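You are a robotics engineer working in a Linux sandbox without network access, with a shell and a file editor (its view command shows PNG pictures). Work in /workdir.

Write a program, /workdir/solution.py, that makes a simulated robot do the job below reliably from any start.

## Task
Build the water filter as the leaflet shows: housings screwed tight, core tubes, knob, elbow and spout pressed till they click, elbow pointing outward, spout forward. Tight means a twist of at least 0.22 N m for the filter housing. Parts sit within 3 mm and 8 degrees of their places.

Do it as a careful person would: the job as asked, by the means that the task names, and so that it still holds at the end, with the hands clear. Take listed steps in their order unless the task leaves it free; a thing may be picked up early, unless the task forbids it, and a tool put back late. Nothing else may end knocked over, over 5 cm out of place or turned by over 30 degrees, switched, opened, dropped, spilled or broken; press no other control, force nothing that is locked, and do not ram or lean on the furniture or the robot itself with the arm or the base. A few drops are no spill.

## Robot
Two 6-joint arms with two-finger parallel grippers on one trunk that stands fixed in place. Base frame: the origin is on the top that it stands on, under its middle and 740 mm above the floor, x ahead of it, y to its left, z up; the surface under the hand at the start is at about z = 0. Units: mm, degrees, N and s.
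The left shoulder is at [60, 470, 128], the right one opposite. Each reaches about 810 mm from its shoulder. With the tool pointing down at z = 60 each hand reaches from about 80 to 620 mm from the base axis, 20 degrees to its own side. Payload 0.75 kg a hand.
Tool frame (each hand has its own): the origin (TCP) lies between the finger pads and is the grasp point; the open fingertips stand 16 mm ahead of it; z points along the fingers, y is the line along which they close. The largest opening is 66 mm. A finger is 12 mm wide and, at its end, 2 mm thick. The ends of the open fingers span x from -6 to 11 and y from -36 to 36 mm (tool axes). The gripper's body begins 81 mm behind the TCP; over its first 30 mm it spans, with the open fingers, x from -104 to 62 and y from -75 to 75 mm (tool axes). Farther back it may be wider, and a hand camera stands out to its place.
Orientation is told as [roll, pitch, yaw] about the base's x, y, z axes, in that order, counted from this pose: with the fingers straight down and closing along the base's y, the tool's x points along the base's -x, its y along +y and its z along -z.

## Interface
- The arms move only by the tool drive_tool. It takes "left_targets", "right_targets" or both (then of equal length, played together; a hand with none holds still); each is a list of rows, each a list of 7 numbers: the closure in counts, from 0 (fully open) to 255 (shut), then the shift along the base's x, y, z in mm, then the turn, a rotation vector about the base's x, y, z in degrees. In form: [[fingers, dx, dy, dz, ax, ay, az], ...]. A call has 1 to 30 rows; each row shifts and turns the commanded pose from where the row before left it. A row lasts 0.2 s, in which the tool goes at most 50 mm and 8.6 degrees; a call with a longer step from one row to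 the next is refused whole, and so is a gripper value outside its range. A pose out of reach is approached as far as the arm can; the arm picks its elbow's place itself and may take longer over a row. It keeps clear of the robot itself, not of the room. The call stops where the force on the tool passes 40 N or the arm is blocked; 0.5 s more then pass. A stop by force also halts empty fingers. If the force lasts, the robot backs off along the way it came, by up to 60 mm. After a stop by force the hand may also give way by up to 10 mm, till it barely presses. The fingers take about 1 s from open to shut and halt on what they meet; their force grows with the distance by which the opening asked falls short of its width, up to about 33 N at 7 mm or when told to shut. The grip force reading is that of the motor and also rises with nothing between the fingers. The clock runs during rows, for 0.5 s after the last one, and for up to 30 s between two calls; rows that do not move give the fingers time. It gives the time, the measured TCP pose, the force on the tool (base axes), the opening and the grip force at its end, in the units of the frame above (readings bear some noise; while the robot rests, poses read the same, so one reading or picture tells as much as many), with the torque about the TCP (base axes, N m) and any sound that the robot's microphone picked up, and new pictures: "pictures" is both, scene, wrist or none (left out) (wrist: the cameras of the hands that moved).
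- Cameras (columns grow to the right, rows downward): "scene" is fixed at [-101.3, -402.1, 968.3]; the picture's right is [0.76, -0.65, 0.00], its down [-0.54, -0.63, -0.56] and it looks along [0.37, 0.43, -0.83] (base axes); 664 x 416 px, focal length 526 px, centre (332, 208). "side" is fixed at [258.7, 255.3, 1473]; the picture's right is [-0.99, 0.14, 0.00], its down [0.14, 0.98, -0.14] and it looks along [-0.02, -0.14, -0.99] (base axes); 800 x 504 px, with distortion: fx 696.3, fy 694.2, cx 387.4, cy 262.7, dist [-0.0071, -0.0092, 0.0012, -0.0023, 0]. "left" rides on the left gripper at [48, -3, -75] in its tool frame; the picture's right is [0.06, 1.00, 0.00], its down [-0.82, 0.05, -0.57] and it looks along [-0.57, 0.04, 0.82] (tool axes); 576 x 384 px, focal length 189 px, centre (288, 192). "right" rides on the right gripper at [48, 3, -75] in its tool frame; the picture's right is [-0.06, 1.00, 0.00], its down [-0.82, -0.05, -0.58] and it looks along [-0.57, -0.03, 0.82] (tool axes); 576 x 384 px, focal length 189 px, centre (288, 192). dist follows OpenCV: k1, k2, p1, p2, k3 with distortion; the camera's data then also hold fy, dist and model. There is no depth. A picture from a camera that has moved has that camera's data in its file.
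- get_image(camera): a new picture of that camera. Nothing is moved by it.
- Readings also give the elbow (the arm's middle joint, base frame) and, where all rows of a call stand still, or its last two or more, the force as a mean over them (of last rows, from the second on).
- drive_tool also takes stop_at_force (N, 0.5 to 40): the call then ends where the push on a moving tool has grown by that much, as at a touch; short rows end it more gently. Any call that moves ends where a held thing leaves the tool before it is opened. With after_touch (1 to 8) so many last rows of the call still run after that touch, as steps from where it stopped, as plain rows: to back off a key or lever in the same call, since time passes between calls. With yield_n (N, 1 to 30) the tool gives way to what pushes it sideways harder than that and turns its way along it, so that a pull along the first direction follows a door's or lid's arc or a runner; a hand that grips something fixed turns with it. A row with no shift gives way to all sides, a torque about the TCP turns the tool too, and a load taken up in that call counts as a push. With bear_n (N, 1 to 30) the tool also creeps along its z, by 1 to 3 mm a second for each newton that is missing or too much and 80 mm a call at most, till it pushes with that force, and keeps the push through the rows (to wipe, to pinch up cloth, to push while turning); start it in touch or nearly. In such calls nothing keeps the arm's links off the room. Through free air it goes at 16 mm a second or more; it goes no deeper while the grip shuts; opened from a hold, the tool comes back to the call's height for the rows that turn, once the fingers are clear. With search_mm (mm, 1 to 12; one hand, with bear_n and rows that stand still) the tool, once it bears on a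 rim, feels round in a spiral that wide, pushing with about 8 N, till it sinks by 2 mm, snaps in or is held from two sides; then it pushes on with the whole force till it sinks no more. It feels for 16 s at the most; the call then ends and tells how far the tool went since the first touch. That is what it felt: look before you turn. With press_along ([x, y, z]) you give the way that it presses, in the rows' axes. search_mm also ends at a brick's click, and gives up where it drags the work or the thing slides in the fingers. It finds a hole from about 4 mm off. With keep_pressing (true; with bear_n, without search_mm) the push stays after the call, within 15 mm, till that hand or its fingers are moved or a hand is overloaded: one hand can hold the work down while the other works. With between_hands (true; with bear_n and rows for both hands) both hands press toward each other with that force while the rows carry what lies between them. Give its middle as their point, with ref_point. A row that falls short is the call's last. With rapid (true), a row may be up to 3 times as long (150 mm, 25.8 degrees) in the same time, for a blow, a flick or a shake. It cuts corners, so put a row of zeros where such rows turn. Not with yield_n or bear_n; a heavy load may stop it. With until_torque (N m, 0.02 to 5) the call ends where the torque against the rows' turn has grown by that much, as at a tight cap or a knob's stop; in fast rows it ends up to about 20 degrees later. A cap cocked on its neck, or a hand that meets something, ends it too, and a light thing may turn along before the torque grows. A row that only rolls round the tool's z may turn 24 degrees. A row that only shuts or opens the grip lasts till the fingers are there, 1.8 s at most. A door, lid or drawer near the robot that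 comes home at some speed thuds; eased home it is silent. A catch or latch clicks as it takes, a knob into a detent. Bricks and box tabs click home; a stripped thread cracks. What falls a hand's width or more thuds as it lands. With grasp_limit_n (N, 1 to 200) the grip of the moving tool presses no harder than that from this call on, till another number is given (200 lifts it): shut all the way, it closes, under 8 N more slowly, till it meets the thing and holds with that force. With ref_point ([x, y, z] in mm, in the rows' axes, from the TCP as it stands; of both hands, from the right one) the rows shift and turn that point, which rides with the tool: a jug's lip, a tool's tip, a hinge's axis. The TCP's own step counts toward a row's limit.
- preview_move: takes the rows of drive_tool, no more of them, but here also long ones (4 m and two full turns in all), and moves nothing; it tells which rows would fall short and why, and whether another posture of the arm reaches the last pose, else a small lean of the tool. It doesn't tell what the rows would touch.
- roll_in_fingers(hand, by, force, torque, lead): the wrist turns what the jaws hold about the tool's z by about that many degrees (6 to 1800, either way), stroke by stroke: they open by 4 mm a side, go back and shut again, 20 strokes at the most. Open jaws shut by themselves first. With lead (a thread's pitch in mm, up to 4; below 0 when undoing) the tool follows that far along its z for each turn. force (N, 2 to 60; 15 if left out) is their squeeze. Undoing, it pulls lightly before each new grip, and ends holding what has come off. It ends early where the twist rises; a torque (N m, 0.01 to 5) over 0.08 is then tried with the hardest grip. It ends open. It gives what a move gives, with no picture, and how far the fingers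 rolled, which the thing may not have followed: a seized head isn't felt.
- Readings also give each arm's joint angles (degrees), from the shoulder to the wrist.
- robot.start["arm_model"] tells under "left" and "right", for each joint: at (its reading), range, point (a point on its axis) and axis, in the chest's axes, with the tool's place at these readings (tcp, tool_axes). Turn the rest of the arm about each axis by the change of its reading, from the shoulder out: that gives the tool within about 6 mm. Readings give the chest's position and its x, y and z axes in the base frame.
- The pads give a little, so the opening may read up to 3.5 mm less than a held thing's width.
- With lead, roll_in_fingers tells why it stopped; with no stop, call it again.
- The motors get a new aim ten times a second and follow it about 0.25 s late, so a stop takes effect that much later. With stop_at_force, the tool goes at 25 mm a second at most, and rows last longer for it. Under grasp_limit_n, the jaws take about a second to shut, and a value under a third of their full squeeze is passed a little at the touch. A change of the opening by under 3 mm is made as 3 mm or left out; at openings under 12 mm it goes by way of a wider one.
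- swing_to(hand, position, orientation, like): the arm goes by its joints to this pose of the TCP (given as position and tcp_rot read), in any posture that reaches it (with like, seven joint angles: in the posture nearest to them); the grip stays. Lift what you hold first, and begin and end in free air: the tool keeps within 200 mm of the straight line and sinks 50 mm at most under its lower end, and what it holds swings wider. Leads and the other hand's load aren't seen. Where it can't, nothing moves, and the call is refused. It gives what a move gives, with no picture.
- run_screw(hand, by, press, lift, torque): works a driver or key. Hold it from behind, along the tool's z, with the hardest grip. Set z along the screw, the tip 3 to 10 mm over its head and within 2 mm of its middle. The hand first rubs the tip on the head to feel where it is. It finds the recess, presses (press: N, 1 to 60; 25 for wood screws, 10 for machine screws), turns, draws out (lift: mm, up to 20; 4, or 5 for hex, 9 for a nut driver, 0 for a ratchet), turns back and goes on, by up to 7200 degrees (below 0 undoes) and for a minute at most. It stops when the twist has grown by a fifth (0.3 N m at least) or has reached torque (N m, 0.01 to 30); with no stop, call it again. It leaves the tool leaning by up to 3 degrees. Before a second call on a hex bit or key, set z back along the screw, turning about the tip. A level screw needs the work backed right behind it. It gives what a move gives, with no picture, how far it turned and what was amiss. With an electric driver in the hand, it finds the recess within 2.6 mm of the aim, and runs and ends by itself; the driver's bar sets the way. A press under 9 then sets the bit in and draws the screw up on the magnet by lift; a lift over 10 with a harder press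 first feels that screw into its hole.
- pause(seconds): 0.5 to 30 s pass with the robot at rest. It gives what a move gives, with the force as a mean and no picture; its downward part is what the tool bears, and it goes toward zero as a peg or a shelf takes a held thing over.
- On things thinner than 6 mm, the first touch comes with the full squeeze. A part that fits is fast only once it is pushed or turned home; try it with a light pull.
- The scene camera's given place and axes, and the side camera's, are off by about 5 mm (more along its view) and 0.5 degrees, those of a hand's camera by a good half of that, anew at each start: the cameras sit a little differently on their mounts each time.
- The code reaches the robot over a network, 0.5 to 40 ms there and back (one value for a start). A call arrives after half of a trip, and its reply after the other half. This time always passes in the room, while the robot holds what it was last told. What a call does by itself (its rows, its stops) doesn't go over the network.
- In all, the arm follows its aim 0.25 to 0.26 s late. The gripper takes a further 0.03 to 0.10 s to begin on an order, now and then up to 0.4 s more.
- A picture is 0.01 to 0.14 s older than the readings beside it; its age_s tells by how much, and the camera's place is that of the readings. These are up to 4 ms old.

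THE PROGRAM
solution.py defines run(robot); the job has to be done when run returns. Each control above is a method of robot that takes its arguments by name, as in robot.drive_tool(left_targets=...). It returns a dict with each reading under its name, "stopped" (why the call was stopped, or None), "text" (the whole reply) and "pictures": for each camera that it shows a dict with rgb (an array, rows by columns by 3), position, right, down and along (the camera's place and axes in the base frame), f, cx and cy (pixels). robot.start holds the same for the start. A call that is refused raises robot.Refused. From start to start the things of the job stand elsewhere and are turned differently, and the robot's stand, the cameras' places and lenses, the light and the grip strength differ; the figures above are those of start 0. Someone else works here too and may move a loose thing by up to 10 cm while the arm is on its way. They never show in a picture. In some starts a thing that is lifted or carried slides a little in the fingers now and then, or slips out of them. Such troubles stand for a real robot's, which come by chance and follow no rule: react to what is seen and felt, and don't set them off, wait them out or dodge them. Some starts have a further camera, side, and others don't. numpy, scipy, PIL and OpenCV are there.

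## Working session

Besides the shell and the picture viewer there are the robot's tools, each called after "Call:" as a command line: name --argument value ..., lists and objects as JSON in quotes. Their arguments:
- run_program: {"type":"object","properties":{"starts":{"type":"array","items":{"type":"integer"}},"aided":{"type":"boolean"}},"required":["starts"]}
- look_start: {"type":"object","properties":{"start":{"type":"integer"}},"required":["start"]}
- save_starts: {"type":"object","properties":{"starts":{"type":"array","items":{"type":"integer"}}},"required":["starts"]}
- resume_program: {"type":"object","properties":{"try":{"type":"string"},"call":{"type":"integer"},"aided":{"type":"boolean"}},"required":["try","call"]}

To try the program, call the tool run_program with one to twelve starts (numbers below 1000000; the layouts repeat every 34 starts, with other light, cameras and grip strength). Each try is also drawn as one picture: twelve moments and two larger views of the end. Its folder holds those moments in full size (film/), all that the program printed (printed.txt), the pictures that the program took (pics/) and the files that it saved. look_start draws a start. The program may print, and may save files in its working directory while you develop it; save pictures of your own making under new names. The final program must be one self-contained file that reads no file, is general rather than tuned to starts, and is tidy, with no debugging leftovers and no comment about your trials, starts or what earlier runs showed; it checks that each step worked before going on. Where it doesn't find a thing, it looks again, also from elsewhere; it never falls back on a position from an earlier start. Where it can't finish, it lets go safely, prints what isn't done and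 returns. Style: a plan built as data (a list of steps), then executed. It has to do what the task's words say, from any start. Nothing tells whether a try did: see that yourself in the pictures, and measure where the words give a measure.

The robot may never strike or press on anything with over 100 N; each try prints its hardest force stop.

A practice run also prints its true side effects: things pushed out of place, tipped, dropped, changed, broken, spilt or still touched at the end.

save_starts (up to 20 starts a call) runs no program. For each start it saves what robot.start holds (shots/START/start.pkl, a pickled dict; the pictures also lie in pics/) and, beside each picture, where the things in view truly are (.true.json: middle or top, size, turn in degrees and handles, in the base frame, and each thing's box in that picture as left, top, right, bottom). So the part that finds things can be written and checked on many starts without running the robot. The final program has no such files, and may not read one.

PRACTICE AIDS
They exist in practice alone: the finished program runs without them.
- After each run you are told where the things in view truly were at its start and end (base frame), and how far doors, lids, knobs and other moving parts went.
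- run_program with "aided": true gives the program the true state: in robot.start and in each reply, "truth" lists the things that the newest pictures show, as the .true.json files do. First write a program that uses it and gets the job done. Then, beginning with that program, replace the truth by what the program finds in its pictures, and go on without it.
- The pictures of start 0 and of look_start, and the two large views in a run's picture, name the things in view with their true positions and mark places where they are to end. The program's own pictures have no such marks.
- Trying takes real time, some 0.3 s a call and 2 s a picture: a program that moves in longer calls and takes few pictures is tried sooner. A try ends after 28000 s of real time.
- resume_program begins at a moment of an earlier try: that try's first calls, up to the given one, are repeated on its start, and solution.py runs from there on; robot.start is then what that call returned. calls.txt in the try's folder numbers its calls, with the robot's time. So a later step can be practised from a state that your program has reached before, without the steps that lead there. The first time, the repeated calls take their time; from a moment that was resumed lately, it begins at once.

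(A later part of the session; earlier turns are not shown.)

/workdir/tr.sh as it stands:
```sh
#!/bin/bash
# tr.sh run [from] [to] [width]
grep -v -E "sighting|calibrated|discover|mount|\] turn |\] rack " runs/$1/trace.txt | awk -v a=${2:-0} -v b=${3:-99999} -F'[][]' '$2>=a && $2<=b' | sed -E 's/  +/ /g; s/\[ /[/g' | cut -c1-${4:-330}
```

```bash
cd /workdir && for s in 10 30 2 23; do echo "=== $s"; awk '/STEP inlet strainer/,0' runs/016_start$s/trace.txt | grep -v "settle\|sink\|resync\|\] base" | sed -E 's/  +/ /g; s/\[ /[/g' | cut -c1-170; done | head -330
```

```text
=== 10
[594] STEP inlet strainer
[595] choose inlet strainer left 1.17 12.50 10 22 [449.1 233.84 0.06] None
[597] confirm strainer 0.79 [0.73 0.74 -0.95 0. -0.02 -0. ] [0.79 0.79]
[598] confirm strainer 0.64 [-0.04 -0.28 -0.89 0.01 -0.03 0. ] [0.64 0.62]
[599] gripped 14.20 30.00 [-0.87 0.89 -0.15 0.35 0.22 0.27]
[600] held strainer 14.20 SLID 0.40 [-0.34 0.05 -0.02 -0. -0. 0. ] 0.54 [-3. 0.24 4.83 -0.04 11.53 0. ]
[601] held strainer 14.20 0.29 [0.96 0.12 0.06 -0.02 0.01 0.01] 0.32 [1.53 0.3 8.58 -0.03 -24.06 0.01]
[608] enter strainer [1.78 -2.18 53.56 -0.28 -0.23 0.07]
[611] FITTED inlet strainer 0.11 [0.23 -0.27 0.12 0.05 0.02 0. ] [0.11 0.05 0. 0. 0. 0. ]
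[611] STEP check valve
[612] choose check valve left 2.27 12.50 10 22 [495.5 234.83 -0.05] None
[612] route 49 20 4
[613] confirm valve 0.80 [-1.22 0.96 0.02 0.02 -0.01 0. ] [0.8 0.8]
[614] confirm valve 0.76 [0.15 -0.52 0.03 0.03 -0.01 0. ] [0.76 0.76]
[615] gripped 14.20 30.70 [-0.52 -1. -0.3 0.18 0.22 -0.23]
[616] held valve 14.20 0.56 [0.05 0.1 0.12 -0.01 -0.02 0. ] 0.56 [0.23 0.06 0. -0.02 -1.36 0. ]
[616] route 76 51 5
[618] held valve 14.20 0.41 [0.54 -0.06 -0.33 -0.01 0.09 0. ] 0.41 [1.39 0.01 -2.23 -0. -0.58 0. ]
[621] enter valve [-0.25 1.04 50.62 0.29 0.01 -0.07]
[624] FITTED check valve 0.09 [0.24 -0.43 -0.91 0.07 0.03 -0. ] [0.09 0. 0. 0. 0. 0. ]
[624] STEP knob
[625] route 0 51 5
[628] choose knob right 2.18 9.50 0 4 [162.2 -300.6 -0.66] [0. 0. 1. 150. -120. 0.]
[629] confirm knob 0.66 [-0.29 -0.64 0.85 0.01 -0. 0.03] [0.66 0.66]
[630] confirm knob 0.68 [-0.38 -0.19 0.97 0.01 0.01 0.02] [0.68 0.68]
[631] gripped 24.70 29.40 [0.77 0.04 0.36 -0.06 -0.1 -0.32]
[632] held knob 24.70 0.54 [-0.13 -0.04 0.1 0. -0.01 -0. ] 0.65 [-0.83 -0.04 0.23 0.01 8.11 0. ]
[633] held knob 24.70 0.54 [0.03 0.03 -0.03 0.01 0. -0. ] 0.65 [-0.67 0. 0.15 -0. 7.82 -0. ]
[638] stood [1.06 0.73 -0.55 0.08 0.37 0.06]
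[641] confirm knob 0.69 [-0.02 0.39 0.17 0.01 -0.02 0. ] [0.69 0.68]
[641] choose knob left 0.17 9.50 10 18 [151.19 -118.89 0. ] None
[644] confirm knob 0.71 [0.61 -1.58 0.81 -0.05 -0. -0.02] [0.71 0.71]
[645] confirm knob 0.69 [0.31 -0.15 0.72 -0.05 -0. 0.02] [0.69 0.69]
[646] gripped 24.70 30.30 [2.66 -0.54 1.62 0.05 -0.16 0.22]
[647] held knob 24.70 0.63 [0.08 0. -0.04 0.01 -0.18 -0. ] 0.63 [0.07 0.01 -0.01 0.03 -0.42 -0. ]
[647] route 131 19 4
[648] held knob 24.70 0.61 [0.05 0.04 -0.01 0. -0.02 -0. ] 0.67 [0.66 0.01 0.04 -0.02 -8.06 0. ]
[655] enter knob [0.12 -0.73 36.1 0.71 -0.22 -0.25]
[656] pressed 6 [-0.47 -0.28 32.95 0.18 -0.19 -0.44] [2.8, -7.8, 7.7] 
[657] pressed 6 [-0.58 -0.2 30.97 0.16 -0.1 -0.34] [2.4, -7.2, 12.7] 
[658] pressed 6 [-0.3 -0.06 30.66 0.05 -0.1 -0.44] [-1.0, -3.1, 21.8] 
[659] TOLD heard: snap
[659] pressed 10 [-0.36 -0.64 29.88 -0.07 0.08 -0.18] [2.7, -10.4, 25.0] heard: snap
[662] FITTED knob 0.68 [0.54 -0.09 0.62 0.07 -0.03 0.04] [0.64 0.68 0.66]
[662] STEP elbow
[663] choose elbow left 0.59 8 10 13 [376.63 223.14 0.8 ] None
[664] confirm elbow 0.52 [-0.45 -0.13 -0.51 -0.11 0.05 -0.35] [0.52 0.52 0.43]
[665] confirm elbow 0.50 [-0.01 -0.02 -1.02 -0.11 0.04 0.14] [0.5 0.5]
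[667] gripped 33.60 30.20 [-0.92 0.37 0.12 0.19 0.22 0.03]
[668] held elbow 33.60 0.32 [0.05 0.06 -0.5 -0.11 0.1 -0.11] 0.34 [-3.74 -0.09 -7.92 0.1 -19.82 -0.3 ]
[668] route 294 51 5
[670] held elbow 33.60 0.43 [0.19 -0.26 0.83 0.04 0.46 -1.28] 0.29 [4.84 0.09 10.27 -0.02 8.15 1.88]
[674] enter elbow [0.05 -0.6 52.28 0.04 0.26 -0.08]
[675] TOLD heard: snap
[675] pressed 6 [-0.24 -0.86 49.56 -0.06 -0.16 0.23] [2.5, -5.9, 18.7] heard: snap
[678] FITTED elbow 0.57 [0.63 -0.17 -1.44 0.25 -0.4 0.2 ] [0.57 0.56]
[678] STEP spout
[679] choose spout left 6.49 85 0 0 [469.17 347.11 7.8 ] None
[680] confirm spout 0.72 [-19.49 -15.41 0.68 2.22 0.08 -86.66] [0.72 0.68 0.68]
[680] choose spout left 6.61 85 0 0 [466.95 345.18 7.8 ] None
[681] confirm spout 0.45 [14.72 0.36 0.29 -0.04 0.88 34.82] [0.45 0.44 0.42]
[681] choose spout left 6.52 85 0 0 [472.32 343.54 7.8 ] None
[682] confirm spout 0.23 [1.06 -1.86 0.54 0.02 0.06 -3.59] [0.23 0.22 0.21]
[684] discover spout [(0.82, 474, 225, 6)] [0.82 0.56 0.2 0.2 0.17 0.16 0.15 0.15]
[684] choose spout left 17.79 40 90 6 [399.42 273.44 18.53] [0.62 -0.77 -0.13 364.78 258.93 18.53]
[685] confirm spout 0.81 [0.07 -0.46 2.12 0.13 0.13 0.37] [0.81 0.72]
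[686] confirm spout 0.81 [-0.02 0.01 2.12 0.08 0.04 -0.21] [0.81 0.69]
[688] gripped 8.60 29.80 [-0.22 0.25 -0.8 0.2 -0.24 0.13]
[689] held spout 8.60 0.59 [0.28 0.23 -0.47 -0.04 0.18 0.2 ] 0.60 [0.31 0.22 -0.69 -0.12 0.13 0.22]
[690] held spout 8.60 0.63 [-0.09 -0.23 0.37 -0. -0.29 -0.85] 0.63 [-1.03 0.07 2.03 -0.06 -1.23 -0.58]
[693] stood [0.69 -0.73 1.56 -0.15 -0.07 0.09]
[696] confirm spout 0.81 [0.45 0.21 1.04 -0. -0.01 -0.3 ] [0.81 0.81]
[696] choose spout left 13.63 40 60 6 [366.28 258.6 18.53] [0. 0. 1. 390. 105. 0.]
[697] confirm spout 0.83 [-0.86 -0.06 1.46 0.06 -0.03 0.03] [0.83 0.82]
[698] confirm spout 0.80 [0.33 -0.2 1.77 0.16 0.04 0.07] [0.8 0.78]
[699] gripped 8.60 29.80 [-0.73 -0.23 1.14 0.13 0.25 0.06]
[700] held spout 8.60 0.76 [-0.16 0.26 -0.63 -0.07 0.75 0.06] 0.76 [-0.26 0.25 -1.08 -0.13 1.42 0. ]
[701] held spout 8.60 0.56 [-0.06 -0.05 -0.46 -0.02 0.05 -0.44] 0.57 [-0.22 -0.02 -0.56 -0.09 1.1 -0.58]
[704] stood [-0.1 -0.74 1.3 -0.33 -0.26 0.15]
[707] confirm spout 0.69 [3.58 0.44 0.48 -0.26 -0.11 -19.4 ] [0.69 0.69 0.68]
[707] choose spout right 2.16 11 30 21 [387.63 102.66 0. ] None
[708] route 267 20 4
[710] confirm spout 0.62 [-0.14 -0.33 1.3 -0.07 0.14 -4.11] [0.62 0.57 0.57]
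[711] confirm spout 0.63 [2.17 0.21 1.2 -0.17 -0.13 -9.01] [0.63 0.61]
[714] gripped 33.80 30.30 [-1.31 0.26 -1.44 -0.59 -0.22 -3.11]
[715] held spout 33.80 0.51 [-0.37 -0.16 -0. -0.01 0.18 0.81] 0.50 [-1.17 -0.15 3.07 -0.02 22.53 0.24]
[715] route 12 54 5
[717] held spout 33.80 0.59 [-0.18 0.13 0.23 -0. -0.14 0.19] 0.56 [-0.83 -0.07 4.47 -0.2 6.32 -0.52]
[722] enter spout [0.32 -0.3 51.49 -0.15 0.08 0.13]
[723] pressed 6 [0.38 -0.69 49.38 -0.18 -0.14 -0.11] [2.0, 2.4, 14.9] 
[724] pressed 6 [0.43 -0.82 49.18 -0.23 -0.22 -0.01] [-2.6, -2.7, 13.8] 
[725] TOLD heard: snap
[725] pressed 10 [0.95 -0.28 47.37 -0.21 -0.35 -0.26] [-0.3, 5.1, 16.7] heard: snap
[728] FITTED spout 0.70 [1.23 1.01 1.2 0.35 0.23 -2.97] [0.7 0.67]
=== 30
[515] STEP inlet strainer
[516] choose inlet strainer left 3.24 12.50 0 22 [464.78 168.51 0.02] [0. 0. 1. 135. -60. 0.]
[517] confirm strainer 0.72 [-1. -1.88 -0.42 -0.04 0.01 0.01] [0.72 0.71]
[518] confirm strainer 0.59 [0.18 0.27 -0.4 0.01 -0.02 0. ] [0.59 0.59]
[520] gripped 14.10 33.20 [-0.11 -0.7 -0.45 -0.66 0.18 -0.09]
[521] held strainer 14.10 SLID 0.26 [-0.3 -0.32 0.06 0.02 -0.04 0. ] 0.44 [-4.54 -0.28 8.72 0.07 6.32 -0. ]
[522] held strainer 14.10 SLID 0.27 [0.25 0.07 0.01 -0. 0.01 0. ] 0.48 [-0.14 0.25 -3.1 -0.04 12.15 0. ]
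[526] stood [0.11 -1.57 -1.97 -0.32 -0.25 0.9 ]
[529] confirm strainer 0.75 [-0.11 -1.41 -0.08 -0.01 0.01 -0. ] [0.75 0.75]
[529] choose inlet strainer right 1.19 12.50 10 6 [134.99 -62.77 0. ] None
[530] route 194 20 4
[531] confirm strainer 0.74 [1.25 -0.04 -0.06 -0.02 -0.01 0. ] [0.74 0.74]
[532] confirm strainer 0.73 [-0.04 0.44 0.06 -0.01 0. 0. ] [0.73 0.73]
[533] gripped 13.90 32.90 [-0.02 0.34 0.7 0.26 0.11 -0.02]
[534] held strainer 13.90 0.54 [0.01 -0.06 0.13 -0.01 -0.02 0. ] 0.57 [2.01 -0.01 -1.91 -0.06 -8.21 0.01]
[534] route 37 18 4
[535] held strainer 13.90 0.48 [0.36 0.08 -0.48 -0.01 0.08 0. ] 0.49 [0.66 0.07 -1.54 -0.02 0.98 0. ]
[540] enter strainer [0.18 0.48 52.59 -0.12 -0.22 0.22]
[543] FITTED inlet strainer 0.43 [-0.14 0.15 -0.64 -0.04 -0.07 -0. ] [0.43 0.43 0.1 0. 0. 0. ]
[543] STEP check valve
[544] choose check valve right 3.26 12.50 0 1 [322.52 -366.92 0.27] [0. 0. 1. 375. 0. 0.]
[545] confirm valve 0.81 [0.51 -0.13 -0.34 -0. 0.01 0. ] [0.81 0.81]
[546] confirm valve 0.76 [-0.15 0.27 0.23 -0. 0.02 0. ] [0.76 0.76]
[547] gripped 14.10 33.00 [0.46 0.17 1.78 -0.21 0.19 0.01]
[548] held valve 14.10 0.53 [0.26 -0.11 0.34 0. -0.07 -0. ] 0.55 [-3.8 -0.25 5.27 0. 14.72 0. ]
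[549] held valve 14.10 0.53 [0.03 -0.01 0.04 0. -0.01 -0. ] 0.53 [0.02 -0.01 0.06 0.01 -0.03 -0. ]
[553] stood [-0.08 0.63 0.36 0.44 -0.38 0.2 ]
[556] confirm valve 0.75 [0.17 0.21 -0.19 0. -0. 0. ] [0.75 0.75]
[556] choose check valve left 1.18 12.50 10 17 [375.5 1.27 0. ] None
[558] confirm valve 0.82 [0.13 -3.25 -0.21 0.01 0.01 0. ] [0.82 0.82]
[559] confirm valve 0.83 [-0.32 0.1 -0.07 0.02 -0. 0. ] [0.83 0.83]
[562] gripped 14.10 32.40 [-0.91 0.57 -0.07 -0.38 -0.16 -0.33]
[563] held valve 14.10 0.56 [0.24 -0.04 0.05 -0. -0. 0. ] 0.57 [-1.24 -0.03 1.98 0.01 6.25 -0. ]
[563] route 42 19 4
[564] held valve 14.10 0.29 [0.25 0.04 0.07 -0. -0. 0. ] 0.31 [-1.37 0.12 7.36 -0.02 -5.63 0. ]
[569] enter valve [0.05 -0.51 51.54 0.37 0.49 -0.38]
[572] FITTED check valve 0.00 [0. 0. -0. -0. 0. 0.] [0. 0. 0. 0. 0. 0.]
[572] STEP knob
[573] choose knob right 0.21 9.50 10 5 [110.63 -154.66 0.44] None
[575] confirm knob 0.74 [-0.17 -0.98 -0.18 -0.04 0.09 0.01] [0.74 0.74]
[576] confirm knob 0.74 [-0.12 0.15 -0.35 -0.03 0.08 0.05] [0.74 0.74]
[577] gripped 24.70 32.80 [-0.49 0.89 0.79 0.12 0.28 0. ]
[578] held knob 24.70 SLID 0.60 [-0.01 -0.05 0.12 -0.02 0.13 0. ] 0.75 [-0.1 -0.06 -0.09 -0.02 3.05 0. ]
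[579] held knob 24.70 0.76 [0.04 -0. -0.02 -0.01 0.11 0. ] 0.76 [0.05 -0. -0.04 -0.02 0.25 0. ]
[585] rubbed 2.00 [0.13 0.17 34.77 -0.73 0.28 0.4 ]
[585] enter knob [0.13 0.17 34.77 -0.73 0.28 0.4 ]
[586] TOLD heard: snap
[586] pressed 6 [0.34 -0.17 31.07 -0.21 -0.09 0.26] [6.5, 7.1, 16.7] heard: snap
[589] FITTED knob 0.79 [0.01 0.08 1.37 1.24 3.21 -0.09] [0.79 0.79 0.74]
[589] STEP elbow
[590] choose elbow left 4.08 9 0 15 [426.75 270.12 7.18] [0. 0. 1. 135. -45. 0.]
[592] confirm elbow 0.72 [1.13 -0.77 0.06 0.01 -0.15 -1.66] [0.72 0.72 0.57]
[593] confirm elbow 0.78 [-0.07 -0.1 0.4 -0.14 -0.07 -0.19] [0.78 0.78]
[595] gripped 33.60 33.30 [-1.1 -0.86 -1.47 0.11 -0.23 -0.3 ]
[596] held elbow 33.60 0.53 [-0.19 -0.08 -0.15 -0.04 0.06 -0.03] 0.54 [-0.2 -0.05 -0.1 -0.12 0.12 -0.08]
[596] route 162 19 4
[598] held elbow 33.60 0.51 [-0.01 -0.05 -0.56 -0.08 -0.16 -0.62] 0.30 [5.86 -0.56 7.14 0.22 25. -0.89]
[604] stood [1.73 -1.71 -0.37 -0.41 0.27 0.16]
[607] confirm elbow 0.67 [0.4 -0.03 -0.08 -0.09 0.06 -0.23] [0.67 0.67 0.58]
[607] choose elbow right 0.58 8 10 11 [137.21 -46.71 0. ] None
[608] route 457 80 5
[609] confirm elbow 0.58 [0.92 -2.02 0.27 0.23 0.17 -1.1 ] [0.58 0.54 0.51]
[610] confirm elbow 0.61 [0.06 0.05 -0.03 0.3 0.31 0.68] [0.61 0.61]
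[612] gripped 33.40 33.30 [0.71 -0.47 0.07 -0.04 -0.02 0.42]
[613] held elbow 33.40 0.51 [-0.8 0.09 -0.39 0.08 -0.35 0.76] 0.51 [-0.86 0.08 -0.42 0.14 -0.56 0.58]
[613] route 536 79 5
[614] held elbow 33.40 0.47 [0.11 -0.06 -0.2 0.1 -0.15 0.31] 0.48 [0.1 -0.08 -0.24 0.21 -0.23 0.3 ]
[622] rubbed 2.50 [0.07 -0.17 51.24 -1.08 0.02 0.23]
[622] enter elbow [0.07 -0.17 51.24 -1.08 0.02 0.23]
[623] TOLD heard: snap
[623] pressed 6 [-0.31 0.15 48.16 -0.42 0.18 0.23] [2.9, 9.7, 16.8] heard: snap
[626] FITTED elbow 0.62 [1.25 -0.46 -1.93 0.08 0.22 1.27] [0.62 0.62]
[626] STEP spout
[627] choose spout left 15.67 70 60 18 [506.38 422.59 22.93] [0. 0. 1. 390. -120. 0.]
[629] confirm spout 0.63 [5.84 9.9 0.19 0.04 0.07 -8.32] [0.63 0.39]
[629] choose spout left 16.12 70 60 18 [506.06 421.17 22.93] [0. 0. 1. 390. -120. 0.]
[630] confirm spout 0.61 [0.9 -0.15 -0.67 0.04 0.06 -0. ] [0.61 0.61]
[631] confirm spout 0.62 [-0.3 0.03 -0.72 0.02 0.05 0.16] [0.62 0.62]
[633] gripped 8.70 32.80 [-0.15 0.46 0.27 0.1 -0.13 0.31]
[634] held spout 8.70 0.58 [-0.1 -0.21 0.77 0. -0.28 0.01] 0.63 [-3.22 -0. 6.92 0.04 5.98 -0.18]
[636] held spout 8.70 0.45 [0.07 0.09 0.38 0.01 0.09 -0.11] 0.39 [-6.26 0.5 10.82 0.08 -8.97 0.7 ]
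[639] stood [0.89 -1.93 1.7 -0.64 -0.02 -0.1 ]
[642] confirm spout 0.69 [-0.05 -4.48 -0.51 -0.02 0.39 -3.07] [0.69 0.68 0.65]
[642] choose spout left 2.23 11 30 21 [391.18 -125.49 0. ] None
[643] confirm spout 0.74 [-1.09 14.09 1.02 -0.03 0.3 38.52] [0.74 0.73 0.73]
[643] choose spout left 2.13 11 30 19 [390.34 -123.51 0. ] None
[644] confirm spout 0.71 [0.38 -0.14 1.02 -0.08 0.21 0.44] [0.71 0.7 0.69]
[645] confirm spout 0.69 [-1.46 1.18 1.86 -0.12 0.05 -1.15] [0.69 0.68]
[647] gripped 33.80 33.20 [-0.32 -0.56 0.7 -0.97 0.12 -1.69]
[648] held spout 33.60 0.45 [-0.9 -0.27 0.55 -0.01 0.12 0.68] 0.41 [7.39 -0.3 9.89 0.11 13.74 -0.31]
[648] route 409 79 5
[649] held spout 33.60 0.63 [-0.04 0.19 0.39 -0.01 0.14 0.38] 0.63 [0.13 0.14 0.04 -0.02 1.52 0.15]
[657] enter spout [0.01 -0.9 52.77 0.43 0. -0.78]
[658] pressed 6 [0.22 -0.5 51.05 0.17 -0.34 -0.29] [3.1, -1.1, 17.6] 
[659] pressed 6 [0.05 0.22 50.36 0.23 -0.13 -0.39] [-0.8, 2.7, 10.9] 
[660] TOLD heard: snap
[660] pressed 10 [-0.44 1.64 48.49 0.63 -0.34 -0.8 ] [-1.6, 1.5, 19.3] heard: snap
[663] FITTED spout 0.66 [1.71 -0.4 -1.07 -0.27 -0.85 -2.31] [0.66 0.56]
=== 2
[548] STEP inlet strainer
[549] choose inlet strainer right 3.26 12.50 0 4 [365.63 -386.41 0.07] [0. 0. 1. 180. 0. 0.]
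[549] route 49 20 4
[550] confirm strainer 0.77 [1.65 1.41 0.12 0. -0.01 -0. ] [0.77 0.77]
[551] confirm strainer 0.70 [-0.18 0.22 -0.15 -0.04 -0.03 0. ] [0.7 0.7]
[554] gripped 14.20 27.20 [0.23 -0.35 0.18 0.32 -0.04 0.35]
[555] held strainer 14.20 0.44 [0.41 -0.17 0.37 0.02 -0.1 0. ] 0.52 [2.75 -0.14 -2.49 0.01 -7.5 0. ]
[556] held strainer 14.20 SLID 0.34 [-0.13 -0.06 0.16 0.01 -0.06 0. ] 0.50 [1.55 -0.08 -1.26 0. -6.67 0. ]
[560] stood [0.6 0.64 0.15 0.18 0. -0.02]
[563] confirm strainer 0.66 [0.15 -1.27 -0.39 0.03 0.01 0. ] [0.66 0.66]
[563] choose inlet strainer left 1.19 12.50 10 18 [180.55 -0.97 0. ] None
[565] confirm strainer 0.83 [-0.23 -0.26 -0.24 0.01 -0.03 0. ] [0.83 0.83]
[566] confirm strainer 0.80 [-0.08 -0.51 -0.58 -0. -0.01 0. ] [0.8 0.8]
[568] gripped 14.20 27.10 [-0.37 -0.06 -0.13 0.51 0.2 -0.2 ]
[569] held strainer 14.20 0.44 [0.33 0.18 0.26 -0.01 -0.04 0. ] 0.46 [1.18 0.19 -0.34 -0.01 -4.61 0. ]
[569] route 48 19 4
[570] held strainer 14.20 0.30 [0.48 -0.24 -0. 0.02 0.02 -0. ] 0.27 [4.45 -0.3 -6.52 0.07 -11.24 -0.01]
[576] enter strainer [0.84 -0.86 52.42 -0.08 -0.03 0.05]
[579] FITTED inlet strainer 0.02 [0.11 0.04 0.27 -0. 0.01 0. ] [0.02 0.01 0. 0. 0. 0. ]
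[579] STEP check valve
[580] choose check valve right 1.19 12.50 10 4 [224.68 -186.6 0.44] None
[582] confirm valve 0.82 [1.49 1.01 -0.53 0. 0. -0. ] [0.82 0.82]
[583] confirm valve 0.83 [-0.25 -0.1 -0.17 -0.01 0.01 -0. ] [0.83 0.83]
[585] gripped 14.20 27.10 [0.56 -0.33 0.1 0.48 0.01 -0.16]
[586] held valve 14.20 0.53 [-0.28 -0.1 0.04 0. -0.02 -0. ] 0.55 [-1.55 -0.16 1.62 0.02 5.25 -0. ]
[587] held valve 14.20 0.38 [0.51 0.06 -0.2 -0.01 0.06 0. ] 0.37 [-0.92 0.24 0.3 -0.05 11.45 0. ]
[596] enter valve [0.8 0.68 52.79 -0.07 -0.16 -0.07]
[599] FITTED check valve 0.09 [0.2 -0.32 -0.64 0.05 0.03 0. ] [0.09 0. 0. 0. 0. 0. ]
[599] STEP knob
[600] choose knob left 0.77 9.50 20 21 [457.54 -34.5 1.16] None
[601] route 87 20 4
[602] confirm knob 0.74 [0.07 -2.02 -1.3 0.03 -0.05 0.01] [0.74 0.74]
[603] confirm knob 0.61 [0.11 0.21 -0.98 -0.02 -0.02 0.04] [0.61 0.61]
[604] gripped 24.90 26.60 [0.03 1.59 0.69 0.18 0. -0.22]
[605] held knob 24.90 0.66 [-0.42 0.05 0.26 -0. 0.01 0. ] 0.69 [-0.3 0.08 1.69 0.02 -10.85 -0. ]
[606] held knob 24.90 0.66 [-0. 0.03 0.04 0. -0.01 -0. ] 0.70 [0.19 0.05 1.33 -0.02 -10.55 0. ]
[612] enter knob [0.67 -0.42 34.31 0.02 0.13 -0.12]
[613] pressed 6 [1.1 -0.17 31.02 0.02 -0.08 -0.07] [8.0, -11.0, 10.1] 
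[614] TOLD heard: snap
[614] pressed 6 [0.98 -0.74 30.03 -0.2 -0.09 -0.01] [5.6, -10.3, 12.9] heard: snap
[617] FITTED knob 0.76 [0.69 1.11 0.26 0.46 0.37 0.1 ] [0.76 0.76 0.23]
[617] STEP elbow
[618] choose elbow left 0.72 8 10 13 [317.44 458.81 -0.2 ] None
[619] confirm elbow 0.51 [1.23 -0.17 0.29 -0.1 0.1 -0.22] [0.51 0.51 0.4 ]
[620] confirm elbow 0.51 [0.06 0.11 0.2 -0.14 0.08 -0.57] [0.51 0.51]
[621] gripped 33.40 27.30 [0.55 0.83 0.14 -0.05 0.12 -0.48]
[622] held elbow 33.40 0.24 [0.06 -0.06 0.23 0.08 -0.01 -0.56] 0.19 [-2.34 -0.06 -11.58 -0.08 14.91 0.46]
[623] held elbow 33.40 0.35 [0.24 0.05 -0.35 -0. -0.21 -0.67] 0.23 [6.87 -0.04 5.31 -0.12 15.11 0.93]
[629] enter elbow [0.43 -0.34 52.26 0.18 -0.1 0.13]
[630] TOLD heard: snap
[630] pressed 6 [-0.09 -0.33 49.54 -0.13 -0.08 0. ] [0.1, -1.6, 11.6] heard: snap
[633] FITTED elbow 0.59 [0.15 -0.51 -1.02 -0.29 -0.04 -0.9 ] [0.58 0.59]
[633] STEP spout
[634] choose spout left 14.89 55 60 18 [181.03 178.31 17.58] [0. 0. 1. 180. 165. 0.]
[635] confirm spout 0.59 [0.77 0.73 0.41 -0. -0.03 -0.98] [0.59 0.59]
[636] confirm spout 0.60 [-0.04 -0.07 0.31 -0.05 -0.03 -0.08] [0.6 0.6]
[637] gripped 8.80 26.80 [1.21 -1.12 1.09 -0.3 -0.06 -0.12]
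[638] held spout 8.80 0.46 [0.52 0.48 -0.19 0.04 0.7 0.39] 0.49 [0.65 0.07 -3.82 -0.05 -0.83 0.21]
[639] held spout 8.80 SLID 0.45 [-0.33 -0.49 -1.61 0.04 0.59 -0.7 ] 0.59 [-1.46 -0.45 -2.69 0.09 3.46 -0.72]
[642] stood [0.22 -0.86 1.68 -0.5 -0.07 -0.22]
[645] confirm spout 0.64 [2.69 3.1 0.48 -0.06 -0.03 -5.41] [0.64 0.64 0.62]
[645] choose spout right 2.19 11 30 21 [181.51 166.37 0. ] None
[646] route 233 20 4
[648] confirm spout 0.68 [-3.51 -36.37 0.99 -0.12 -0.16 124.37] [0.68 0.68 0.67]
[648] choose spout left 6.89 11 30 18 [179.82 162.42 0. ] [0. 0. 1. 180. 165. 0.]
[650] route 2018 80 5
[652] confirm spout 0.51 [20.07 6.67 -0.07 0.05 -0.2 68.42] [0.51 0.51 0.51]
[652] choose spout left 6.92 11 30 18 [179.28 167.95 0. ] [0. 0. 1. 180. 165. 0.]
[653] confirm spout 0.59 [4.94 27.91 1.38 0.1 0. 96.58] [0.59 0.59 0.58]
[653] choose spout right 6.22 11 30 2 [182.16 168.53 0. ] [0. 0. 1. 180. 120. 0.]
[656] confirm spout 0.50 [-31.24 -9.64 0.11 -0.14 0. 167.87] [0.5 0.49 0.48]
[656] choose spout right 3.68 11 30 18 [179.73 181.31 0. ] None
[656] route 181 20 4
[657] confirm spout 0.55 [23.72 -15.25 0.35 -0.03 -0.01 90.35] [0.55 0.55 0.55]
[657] choose spout left 6.91 11 30 18 [178.08 171.92 0. ] [0. 0. 1. 180. 165. 0.]
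[659] route 224 62 5
[661] confirm spout 0.68 [-16.7 33.24 1.11 -0.13 0.17 178.9 ] [0.68 0.68 0.68]
[661] choose spout right 2.17 11 30 21 [180.63 173.9 0. ] None
[661] route 185 62 5
[663] route 106 20 4
[665] confirm spout 0.53 [16.25 11.76 -0.09 -0.05 0.24 -53.13] [0.53 0.53 0.53]
[665] TROUBLE spout the spout could not be taken
[668] choose spout right 4.81 11 40 22 [180.51 184.36 0. ] None
[669] confirm spout 0.50 [3.94 -19.74 0.24 -0.24 -0.32 -40.87] [0.49 0.46 0.46]
[669] choose spout right 6.30 11 30 2 [175. 173.28 0. ] [0. 0. 1. 180. 120. 0.]
[670] confirm spout 0.59 [-3.72 4.58 0.75 0. 0.06 24.26] [0.59 0.59 0.59]
[670] choose spout right 6.20 11 30 1 [176.16 171.89 0. ] [0. 0. 1. 180. 120. 0.]
[671] confirm spout 0.60 [-5.2 1.1 1.35 0.1 -0.11 15.9 ] [0.6 0.59 0.59]
[671] choose spout right 3.19 11 30 22 [175.33 170.39 0. ] None
[672] confirm spout 0.57 [-21.31 -17.33 -1.78 -0.3 0.24 131.4 ] [0.57 0.51 0.5 ]
[672] choose spout right 2.19 11 30 18 [178.51 175.86 0. ] None
[673] confirm spout 0.65 [7.36 19.41 0.54 -0.07 -0.04 -80.03] [0.65 0.64 0.63]
[673] choose spout right 2.18 11 30 21 [177.27 173.29 0. ] None
[674] confirm spout 0.53 [-0.65 -0.47 0.72 -0.12 -0.24 -1.5 ] [0.53 0.51 0.48]
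[675] confirm spout 0.53 [0.51 0.43 -0.08 -0.05 -0.14 1.57] [0.53 0.51]
[679] gripped 33.80 26.80 [2.84 1.62 2.32 -0.03 0.34 0.94]
[680] held spout 33.80 0.53 [-0.11 -0.43 -0.31 -0.04 0.07 2.01] 0.46 [-10.9 -0.97 12.66 0.02 -16.71 0.17]
[680] route 210 54 5
[682] held spout 33.80 0.51 [0.4 0.23 0.27 0.07 0.43 -1.94] 0.53 [-0.03 0.15 3.82 0.48 8.29 0.63]
[689] enter spout [0.8 -0.63 51.27 -0.02 0.18 0.14]
[690] TOLD heard: snap
[690] pressed 6 [0.41 -0.34 48.09 -0.12 -0.14 0.05] [2.7, 3.1, 13.1] heard: snap
[693] FITTED spout 0.77 [0.13 0.5 -2.28 0.13 0.11 5.07] [0.77 0.61]
=== 23
[540] STEP inlet strainer
[541] choose inlet strainer right 1.17 12.50 10 2 [239.65 -340.15 0.63] None
[543] confirm strainer 0.49 [-1.2 0.68 -0.43 0.02 0.01 0.02] [0.49 0.48]
[544] confirm strainer 0.55 [0.19 0.49 -0.23 -0.02 -0.02 -0. ] [0.55 0.55]
[546] gripped 14.10 33.30 [-0.29 -1.62 -0.65 -0.58 0.43 -0.12]
[547] held strainer 14.10 0.40 [0. -0.18 0.03 0.01 -0.01 -0. ] 0.42 [1.68 -0.11 0.71 0.02 -11.45 -0. ]
[548] held strainer 14.10 0.35 [0.31 0.2 -0.29 -0.01 0.07 0. ] 0.40 [-0.56 0.2 -0.22 -0.04 6.83 0. ]
[554] enter strainer [0.09 1.14 51.36 -0.41 -0.13 -0.33]
[557] FITTED inlet strainer 0.25 [0.06 0.84 -0.48 -0.17 0. 0. ] [0.25 0.22 0. 0.01 0. 0. ]
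[557] STEP check valve
[558] choose check valve right 4.64 12.50 -30 3 [159.8 -342.82 0.11] [0. 0. 1. 270. -60. 0.]
[559] confirm valve 0.69 [-3.22 0.25 0.78 -0. -0. -0. ] [0.69 0.69]
[560] confirm valve 0.60 [0.14 -0.07 0.73 -0. 0. -0. ] [0.6 0.6]
[562] gripped 14.10 33.20 [0.12 0.64 -0.33 -0.08 -0. -0.33]
[563] held valve 14.10 0.44 [-0.55 -0.02 -0.13 -0. 0.01 -0. ] 0.46 [-1.23 -0. 1.28 0. 0.57 0. ]
[564] held valve 14.10 0.44 [-0. 0.03 0.1 0. -0. 0. ] 0.46 [-1.27 0.04 2.86 0.01 -4.91 0. ]
[568] stood [0.64 0.32 0.79 0.19 -0.39 0.33]
[571] confirm valve 0.69 [-0.11 -0.11 0.13 -0.01 0.01 -0. ] [0.69 0.69]
[571] choose check valve left 1.17 12.50 10 18 [270.54 -59.69 0. ] None
[573] confirm valve 0.82 [0.04 -1.09 -0.73 0.01 -0.03 0. ] [0.82 0.82]
[574] confirm valve 0.83 [-0.19 0.25 -0.38 0.01 0. 0. ] [0.83 0.83]
[575] gripped 14.10 33.30 [-1.44 1.87 1.02 0.08 0.45 0.1 ]
[576] held valve 14.10 0.56 [-0.3 0.13 0.24 -0.01 -0.06 0. ] 0.57 [-2.19 0.16 3.12 -0.03 6.68 0. ]
[576] route 74 18 4
[577] held valve 14.10 0.24 [0.55 -0.04 0.09 -0. 0. 0. ] 0.24 [-2.05 0.14 7.34 -0.02 2.9 0. ]
[585] enter valve [-0.05 -0.81 51.54 0.18 0.25 0.23]
[588] FITTED check valve 0.00 [-0. -0. -0. 0. 0. 0.] [0. 0. 0. 0. 0. 0.]
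[588] STEP knob
[589] choose knob right 0.18 9.50 10 3 [355.97 -237. 0.92] None
[591] confirm knob 0.72 [0.06 -0.95 0.78 0.01 -0.01 0.01] [0.72 0.72]
[592] confirm knob 0.74 [0.11 0.15 0.83 0.03 -0.04 0. ] [0.74 0.74]
```

```bash
cd /workdir && cat t27.py sh.py; python t27.py 016_start2/645 016_start2/648 016_start2/652 016_start2/653 016_start2/656 016_start2/657 016_start2/661 016_start2/665 016_start2/669 016_start2/670 016_start2/671 016_start2/672 016_start2/673 016_start2/674 016_start2/675
```

```text
"""t27.py run/call ... : zoom of snapshots"""
exec(open('lab.py').read())
ims=[];lab=[]
for a in sys.argv[1:]:
    run,c=a.split('/');
    for s in snaps(run):
        if s['n']==int(c) and 'part' in s:
            j,arm,v=restore(run,s);p=j.parts[s['part']]
            if s['tag']=='fitted': p.T=j.see_base(v)@p.seat
            r=p.reach*1.6
            ims+=[zoom(v,apply(p.T,p.centre),r,[],size=240),zoom(v,apply(p.T,p.centre),r,[p],j.things([p]),size=240)];lab+=[a[4:],f'{hue_miss([v],p,j.things([p])):.2f}']
mont(ims,labels=lab,cols=6,scale=1,gain=1)
"""python sh.py run call,call,... [cols] [scale] [crop]"""
exec(open('lab.py').read())
R=Replay(rundir(sys.argv[1]));calls=[int(c) for c in sys.argv[2].split(',')]
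F=[(i,f) for c in calls for (i,cam),f in R.files.items() if i==c]
crop=eval(sys.argv[5]) if len(sys.argv)>5 else None
ims=[cv2.imread(f) for i,f in F];ims=[np.clip(im*(150/np.percentile(im,70)),0,255).astype('uint8') for im in ims]
mont(ims,labels=[str(i) for i,f in F],cols=int(sys.argv[3]) if len(sys.argv)>3 else 4,scale=float(sys.argv[4]) if len(sys.argv)>4 else 1,gain=1,crop=crop)
```

View /workdir/v/a.png

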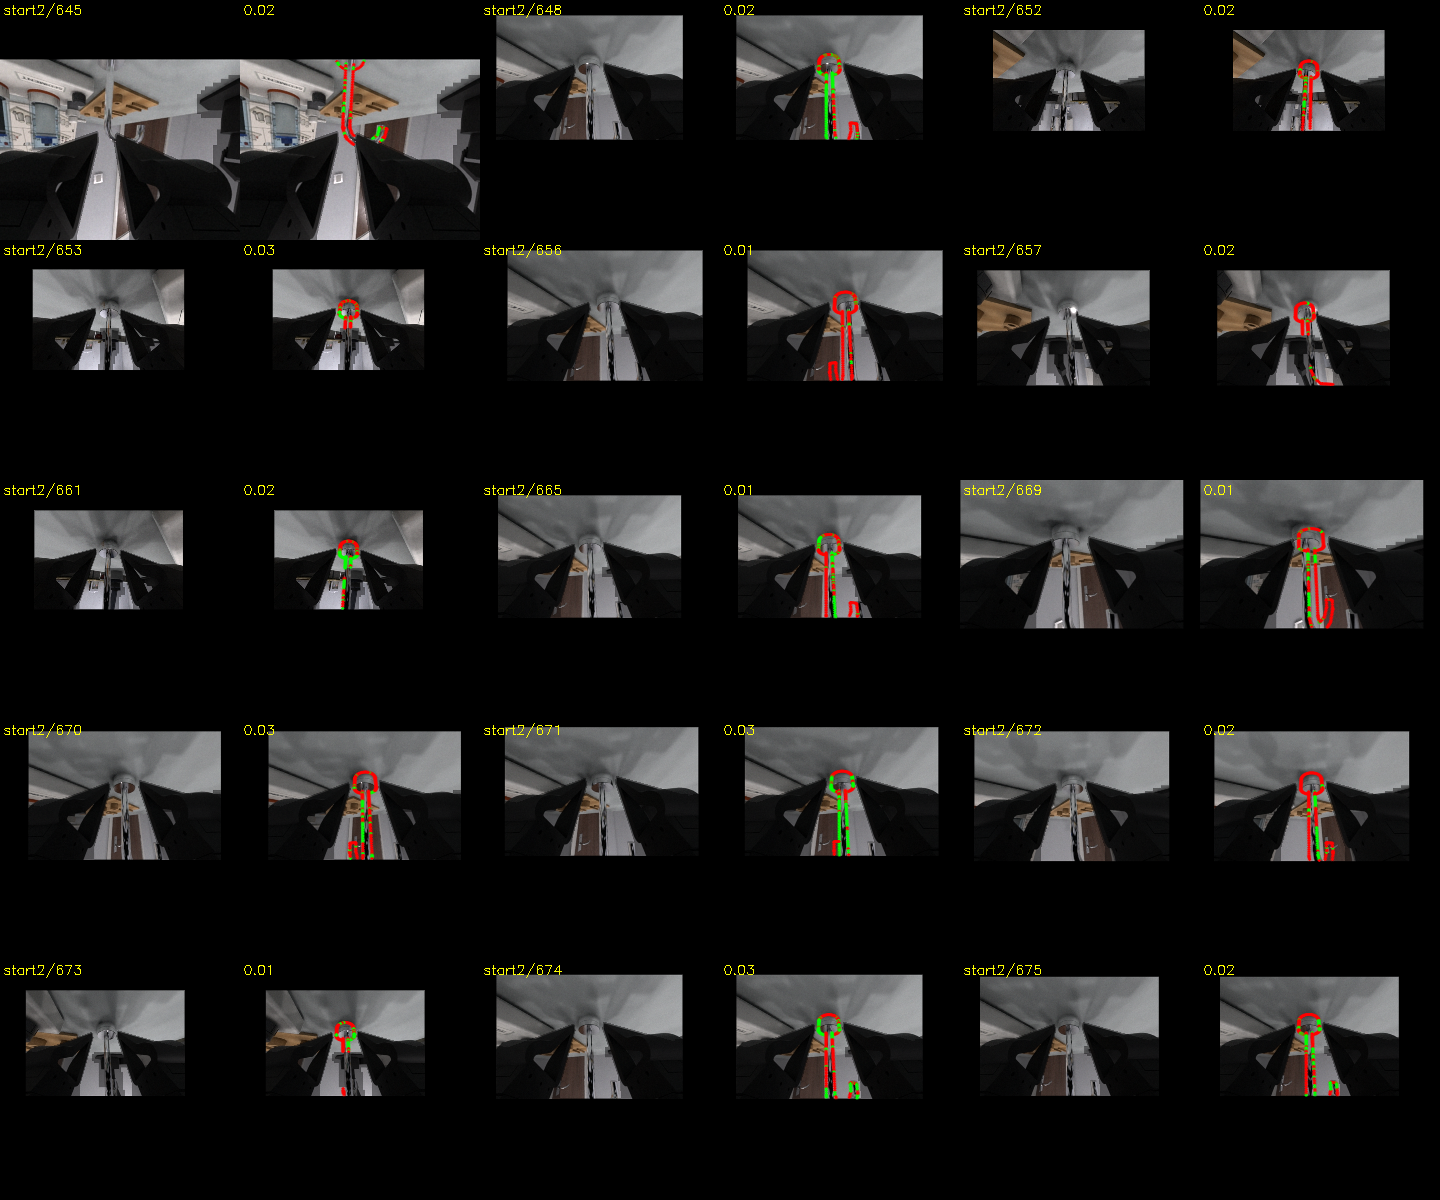

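```bash
cd /workdir && python sh.py 016_start10 680,681,682,683,684,707,710,711,715,717,728 4 0.75
```

```text
(no output)
```

View /workdir/v/a.png

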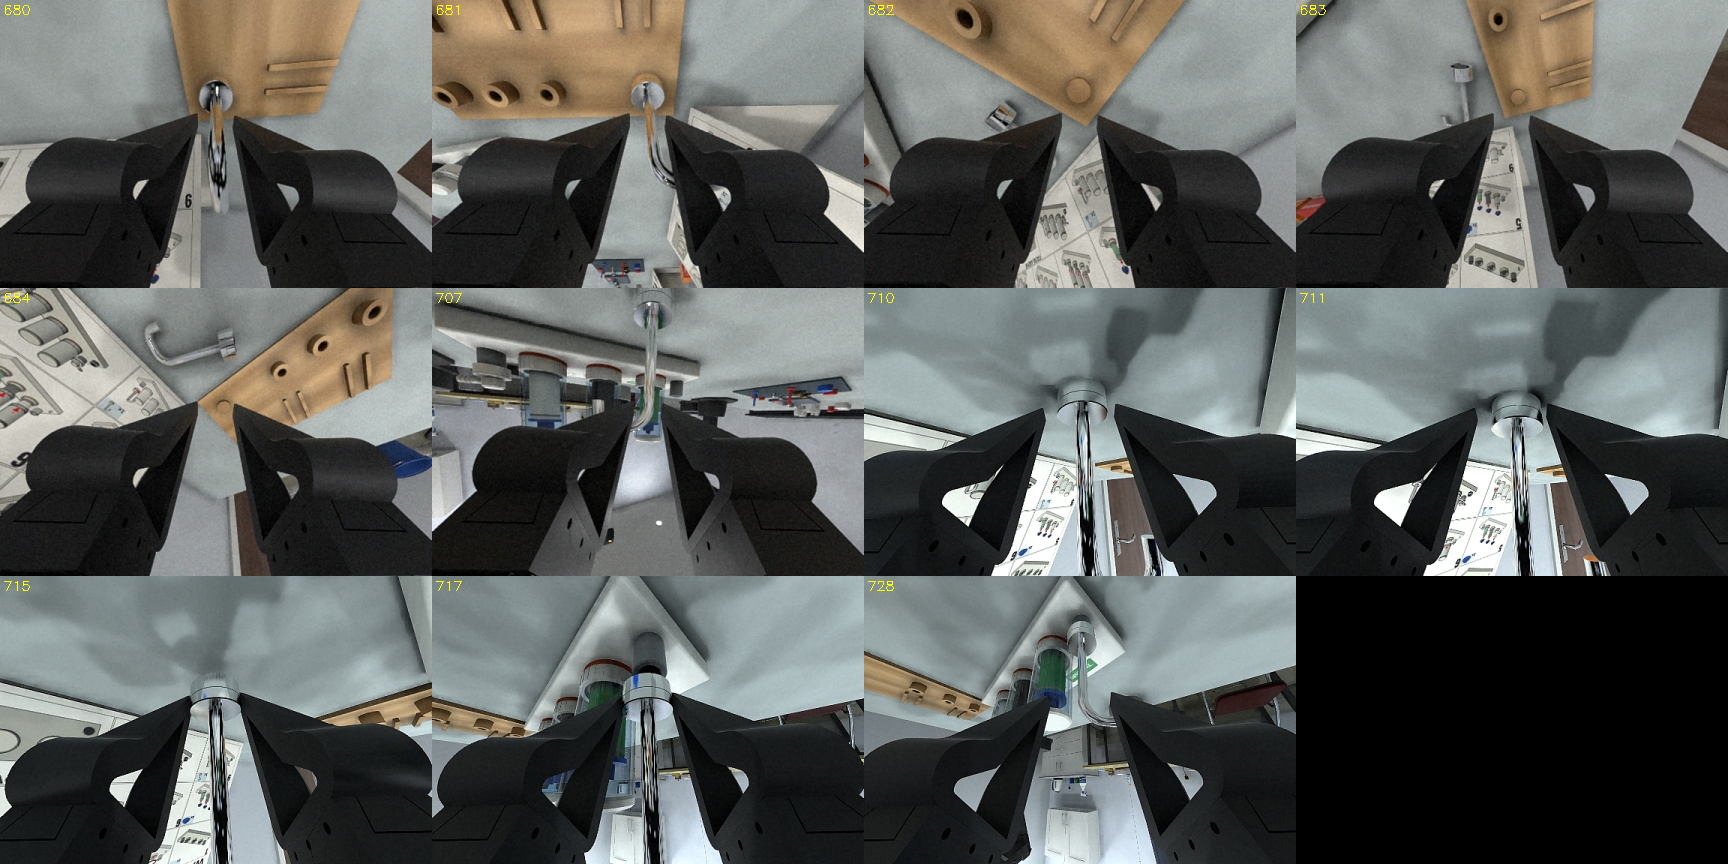

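```bash
cd /workdir && ./tr.sh 016_start0 56 176 190 | grep -v "settle\|resync" | head -120
```

```text
[58] sink [-0.37 0.1 1.31 -0.03 0.02 -0.14] [6.5, -10.6, 2.4]
[59] sink [-0.37 0.49 0.61 -0.03 0.02 -0.14] [0.5, -0.8, 0.8]
[59] enter ring [-0.37 0.49 43.01 -0.03 0.02 -0.14]
[62] base 437 501 [-0.03 -0.07 -0.14 -0.02 -0.01 -0.04]
[62] FITTED carbon seal ring 0.82 [1.1 0.46 -0.59 0.27 -0.1 -0.15] [0.81 0.81 0.82 0.38]
[62] STEP mineral seal ring
[63] choose mineral seal ring left 4.23 3.70 0 11 [199.92 356.19 16.28] None
[64] confirm ring 0.62 [-0.49 0.64 0.65 -0.06 0.04 -0.19] [0.62 0.62]
[65] confirm ring 0.61 [0.09 0.26 0.88 -0.02 -0. -0.15] [0.61 0.61]
[67] gripped 4.00 33.20 [-0.85 -0.39 -1.18 0.34 0.2 0.22]
[68] held ring 4.00 0.50 [-0.06 -0.33 0.09 -2.25 -0.23 0.24] 0.52 [-0.09 0.17 0.14 -1.17 -3.69 -0.13]
[68] TROUBLE mineral seal ring the ring sits badly in the fingers
[72] TOLD heard: thud stopped in row 29 (left hand): the held thing left the tool; the commanded pose is now the measured one
[72] TROUBLE mineral seal ring stopped in row 29 (left hand): the held thing left the tool; the commanded pose is now the measured one
[78] choose mineral seal ring right 1.65 3.70 0 6 [237.14 41.91 0.05] None
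[80] confirm ring 0.19 [-1.32 4.19 0.4 0. 0.01 0. ] [0.19 0.1 ]
[83] choose mineral seal ring right 2.13 3.70 0 8 [236.99 44.25 0.41] None
[85] confirm ring 0.26 [-1.15 0.86 0.17 0. -0. -0.01] [0.26 0.25]
[88] choose mineral seal ring right 2.16 3.70 0 18 [236.94 44.28 0.4 ] None
[90] confirm ring 0.26 [-1.2 -0.61 0.1 0. 0.01 -0. ] [0.26 0.23]
[93] choose mineral seal ring right 2.24 3.70 0 4 [236.97 44.18 0.48] None
[95] confirm ring 0.25 [-0.62 0.79 0.39 -0.02 0.01 -0.01] [0.25 0.25]
[98] choose mineral seal ring right 2.57 3.70 0 20 [237.05 44.1 0.52] None
[100] confirm ring 0.28 [-0.87 0.59 0.08 -0.02 0.01 0.01] [0.28 0.27]
[100] route 84 20 4
[103] choose mineral seal ring left 2.67 3.70 0 18 [237.06 44.53 0.43] None
[104] confirm ring 0.27 [-0.64 -0.75 0.11 -0. 0. 0. ] [0.27 0.27]
[108] choose mineral seal ring right 2.55 3.70 0 16 [236.51 44.12 0.91] None
[111] confirm ring 0.24 [-2.27 -0.24 0.09 -0. -0. -0. ] [0.24 0.24]
[111] route 60 20 4
[117] choose mineral seal ring left 3.12 3.70 0 16 [236.95 43.92 0.8 ] None
[118] confirm ring 0.24 [-1.83 -1. 0.07 -0. 0. 0. ] [0.24 0.24]
[118] TROUBLE mineral seal ring the ring could not be taken
[125] choose mineral seal ring left 3.11 3.70 0 6 [236.68 44.23 0.92] None
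[126] confirm ring 0.27 [-0.12 0.12 0.04 -0. 0. 0. ] [0.27 0. ]
[128] choose mineral seal ring left 3.23 3.70 0 20 [236.75 43.95 0.36] None
[129] confirm ring 0.31 [0.04 0.09 0.37 0.02 0. -0. ] [0.31 0.31]
[133] choose mineral seal ring left 3.56 3.70 0 4 [236.78 44.31 0.62] None
[134] confirm ring 0.31 [-0.56 0.67 0.29 0.01 0.01 -0.01] [0.31 0.31]
[138] choose mineral seal ring left 3.63 3.70 0 8 [236.74 44.2 0.71] None
[139] confirm ring 0.25 [-1.69 0.83 0.03 -0.01 0. 0.01] [0.25 0.25]
[141] choose mineral seal ring left 4.18 3.70 -20 17 [236.76 44.27 0.45] [0. 0. 1. 195. 60. 0.]
[142] confirm ring 0.49 [-0.68 0.75 0.35 0.01 0.01 0. ] [0.49 0.49]
[143] confirm ring 0.52 [0.08 0.85 5.55 0.03 0.06 -0. ] [0.46 0.46]
[145] gripped 0.00 25.00 [0.82 -0.65 -1.1 0.25 0.43 0.38]
[148] TROUBLE mineral seal ring the fingers missed the ring
[151] choose mineral seal ring right 3.21 3.70 0 10 [235.6 45.66 5.81] None
[152] route 34 20 4
[153] confirm ring 0.14 [1.08 -3.2 -0.25 -0. -0.01 0.02] [0.14 0.07]
[156] choose mineral seal ring left 4.84 3.70 -10 14 [236.94 44.05 0.38] [0. 0. 1. 195. 60. 0.]
[157] confirm ring 0.32 [-0.25 3.59 -0.04 -0. -0.01 -0.02] [0.32 0.22]
[161] choose mineral seal ring right 4.33 3.70 -20 9 [236.65 44.17 0.65] [0. 0. 1. 180. -75. 0.]
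[163] confirm ring 0.39 [-1.15 0.06 -0.02 0.01 -0.01 0. ] [0.39 0.39]
[164] confirm ring 0.32 [0.35 0.29 0.12 -0. -0.01 0. ] [0.32 0.32]
[167] gripped 5.00 32.80 [-0.98 -0.59 -0.54 -0.55 -0.33 -0.12]
[168] held ring 5.00 SLID 0.06 [-0.12 -0.42 -0.08 0.43 -0.01 -0.07] 0.25 [-2.34 -0.51 -5.92 -1.08 -27.9 0.57]
[168] TROUBLE mineral seal ring the ring sits badly in the fingers
[171] TROUBLE mineral seal ring the ring sits badly in the fingers
[174] TROUBLE mineral seal ring the ring sits badly in the fingers
[176] NOT DONE mineral seal ring the ring sits badly in the fingers
[176] STEP sediment core tube
```

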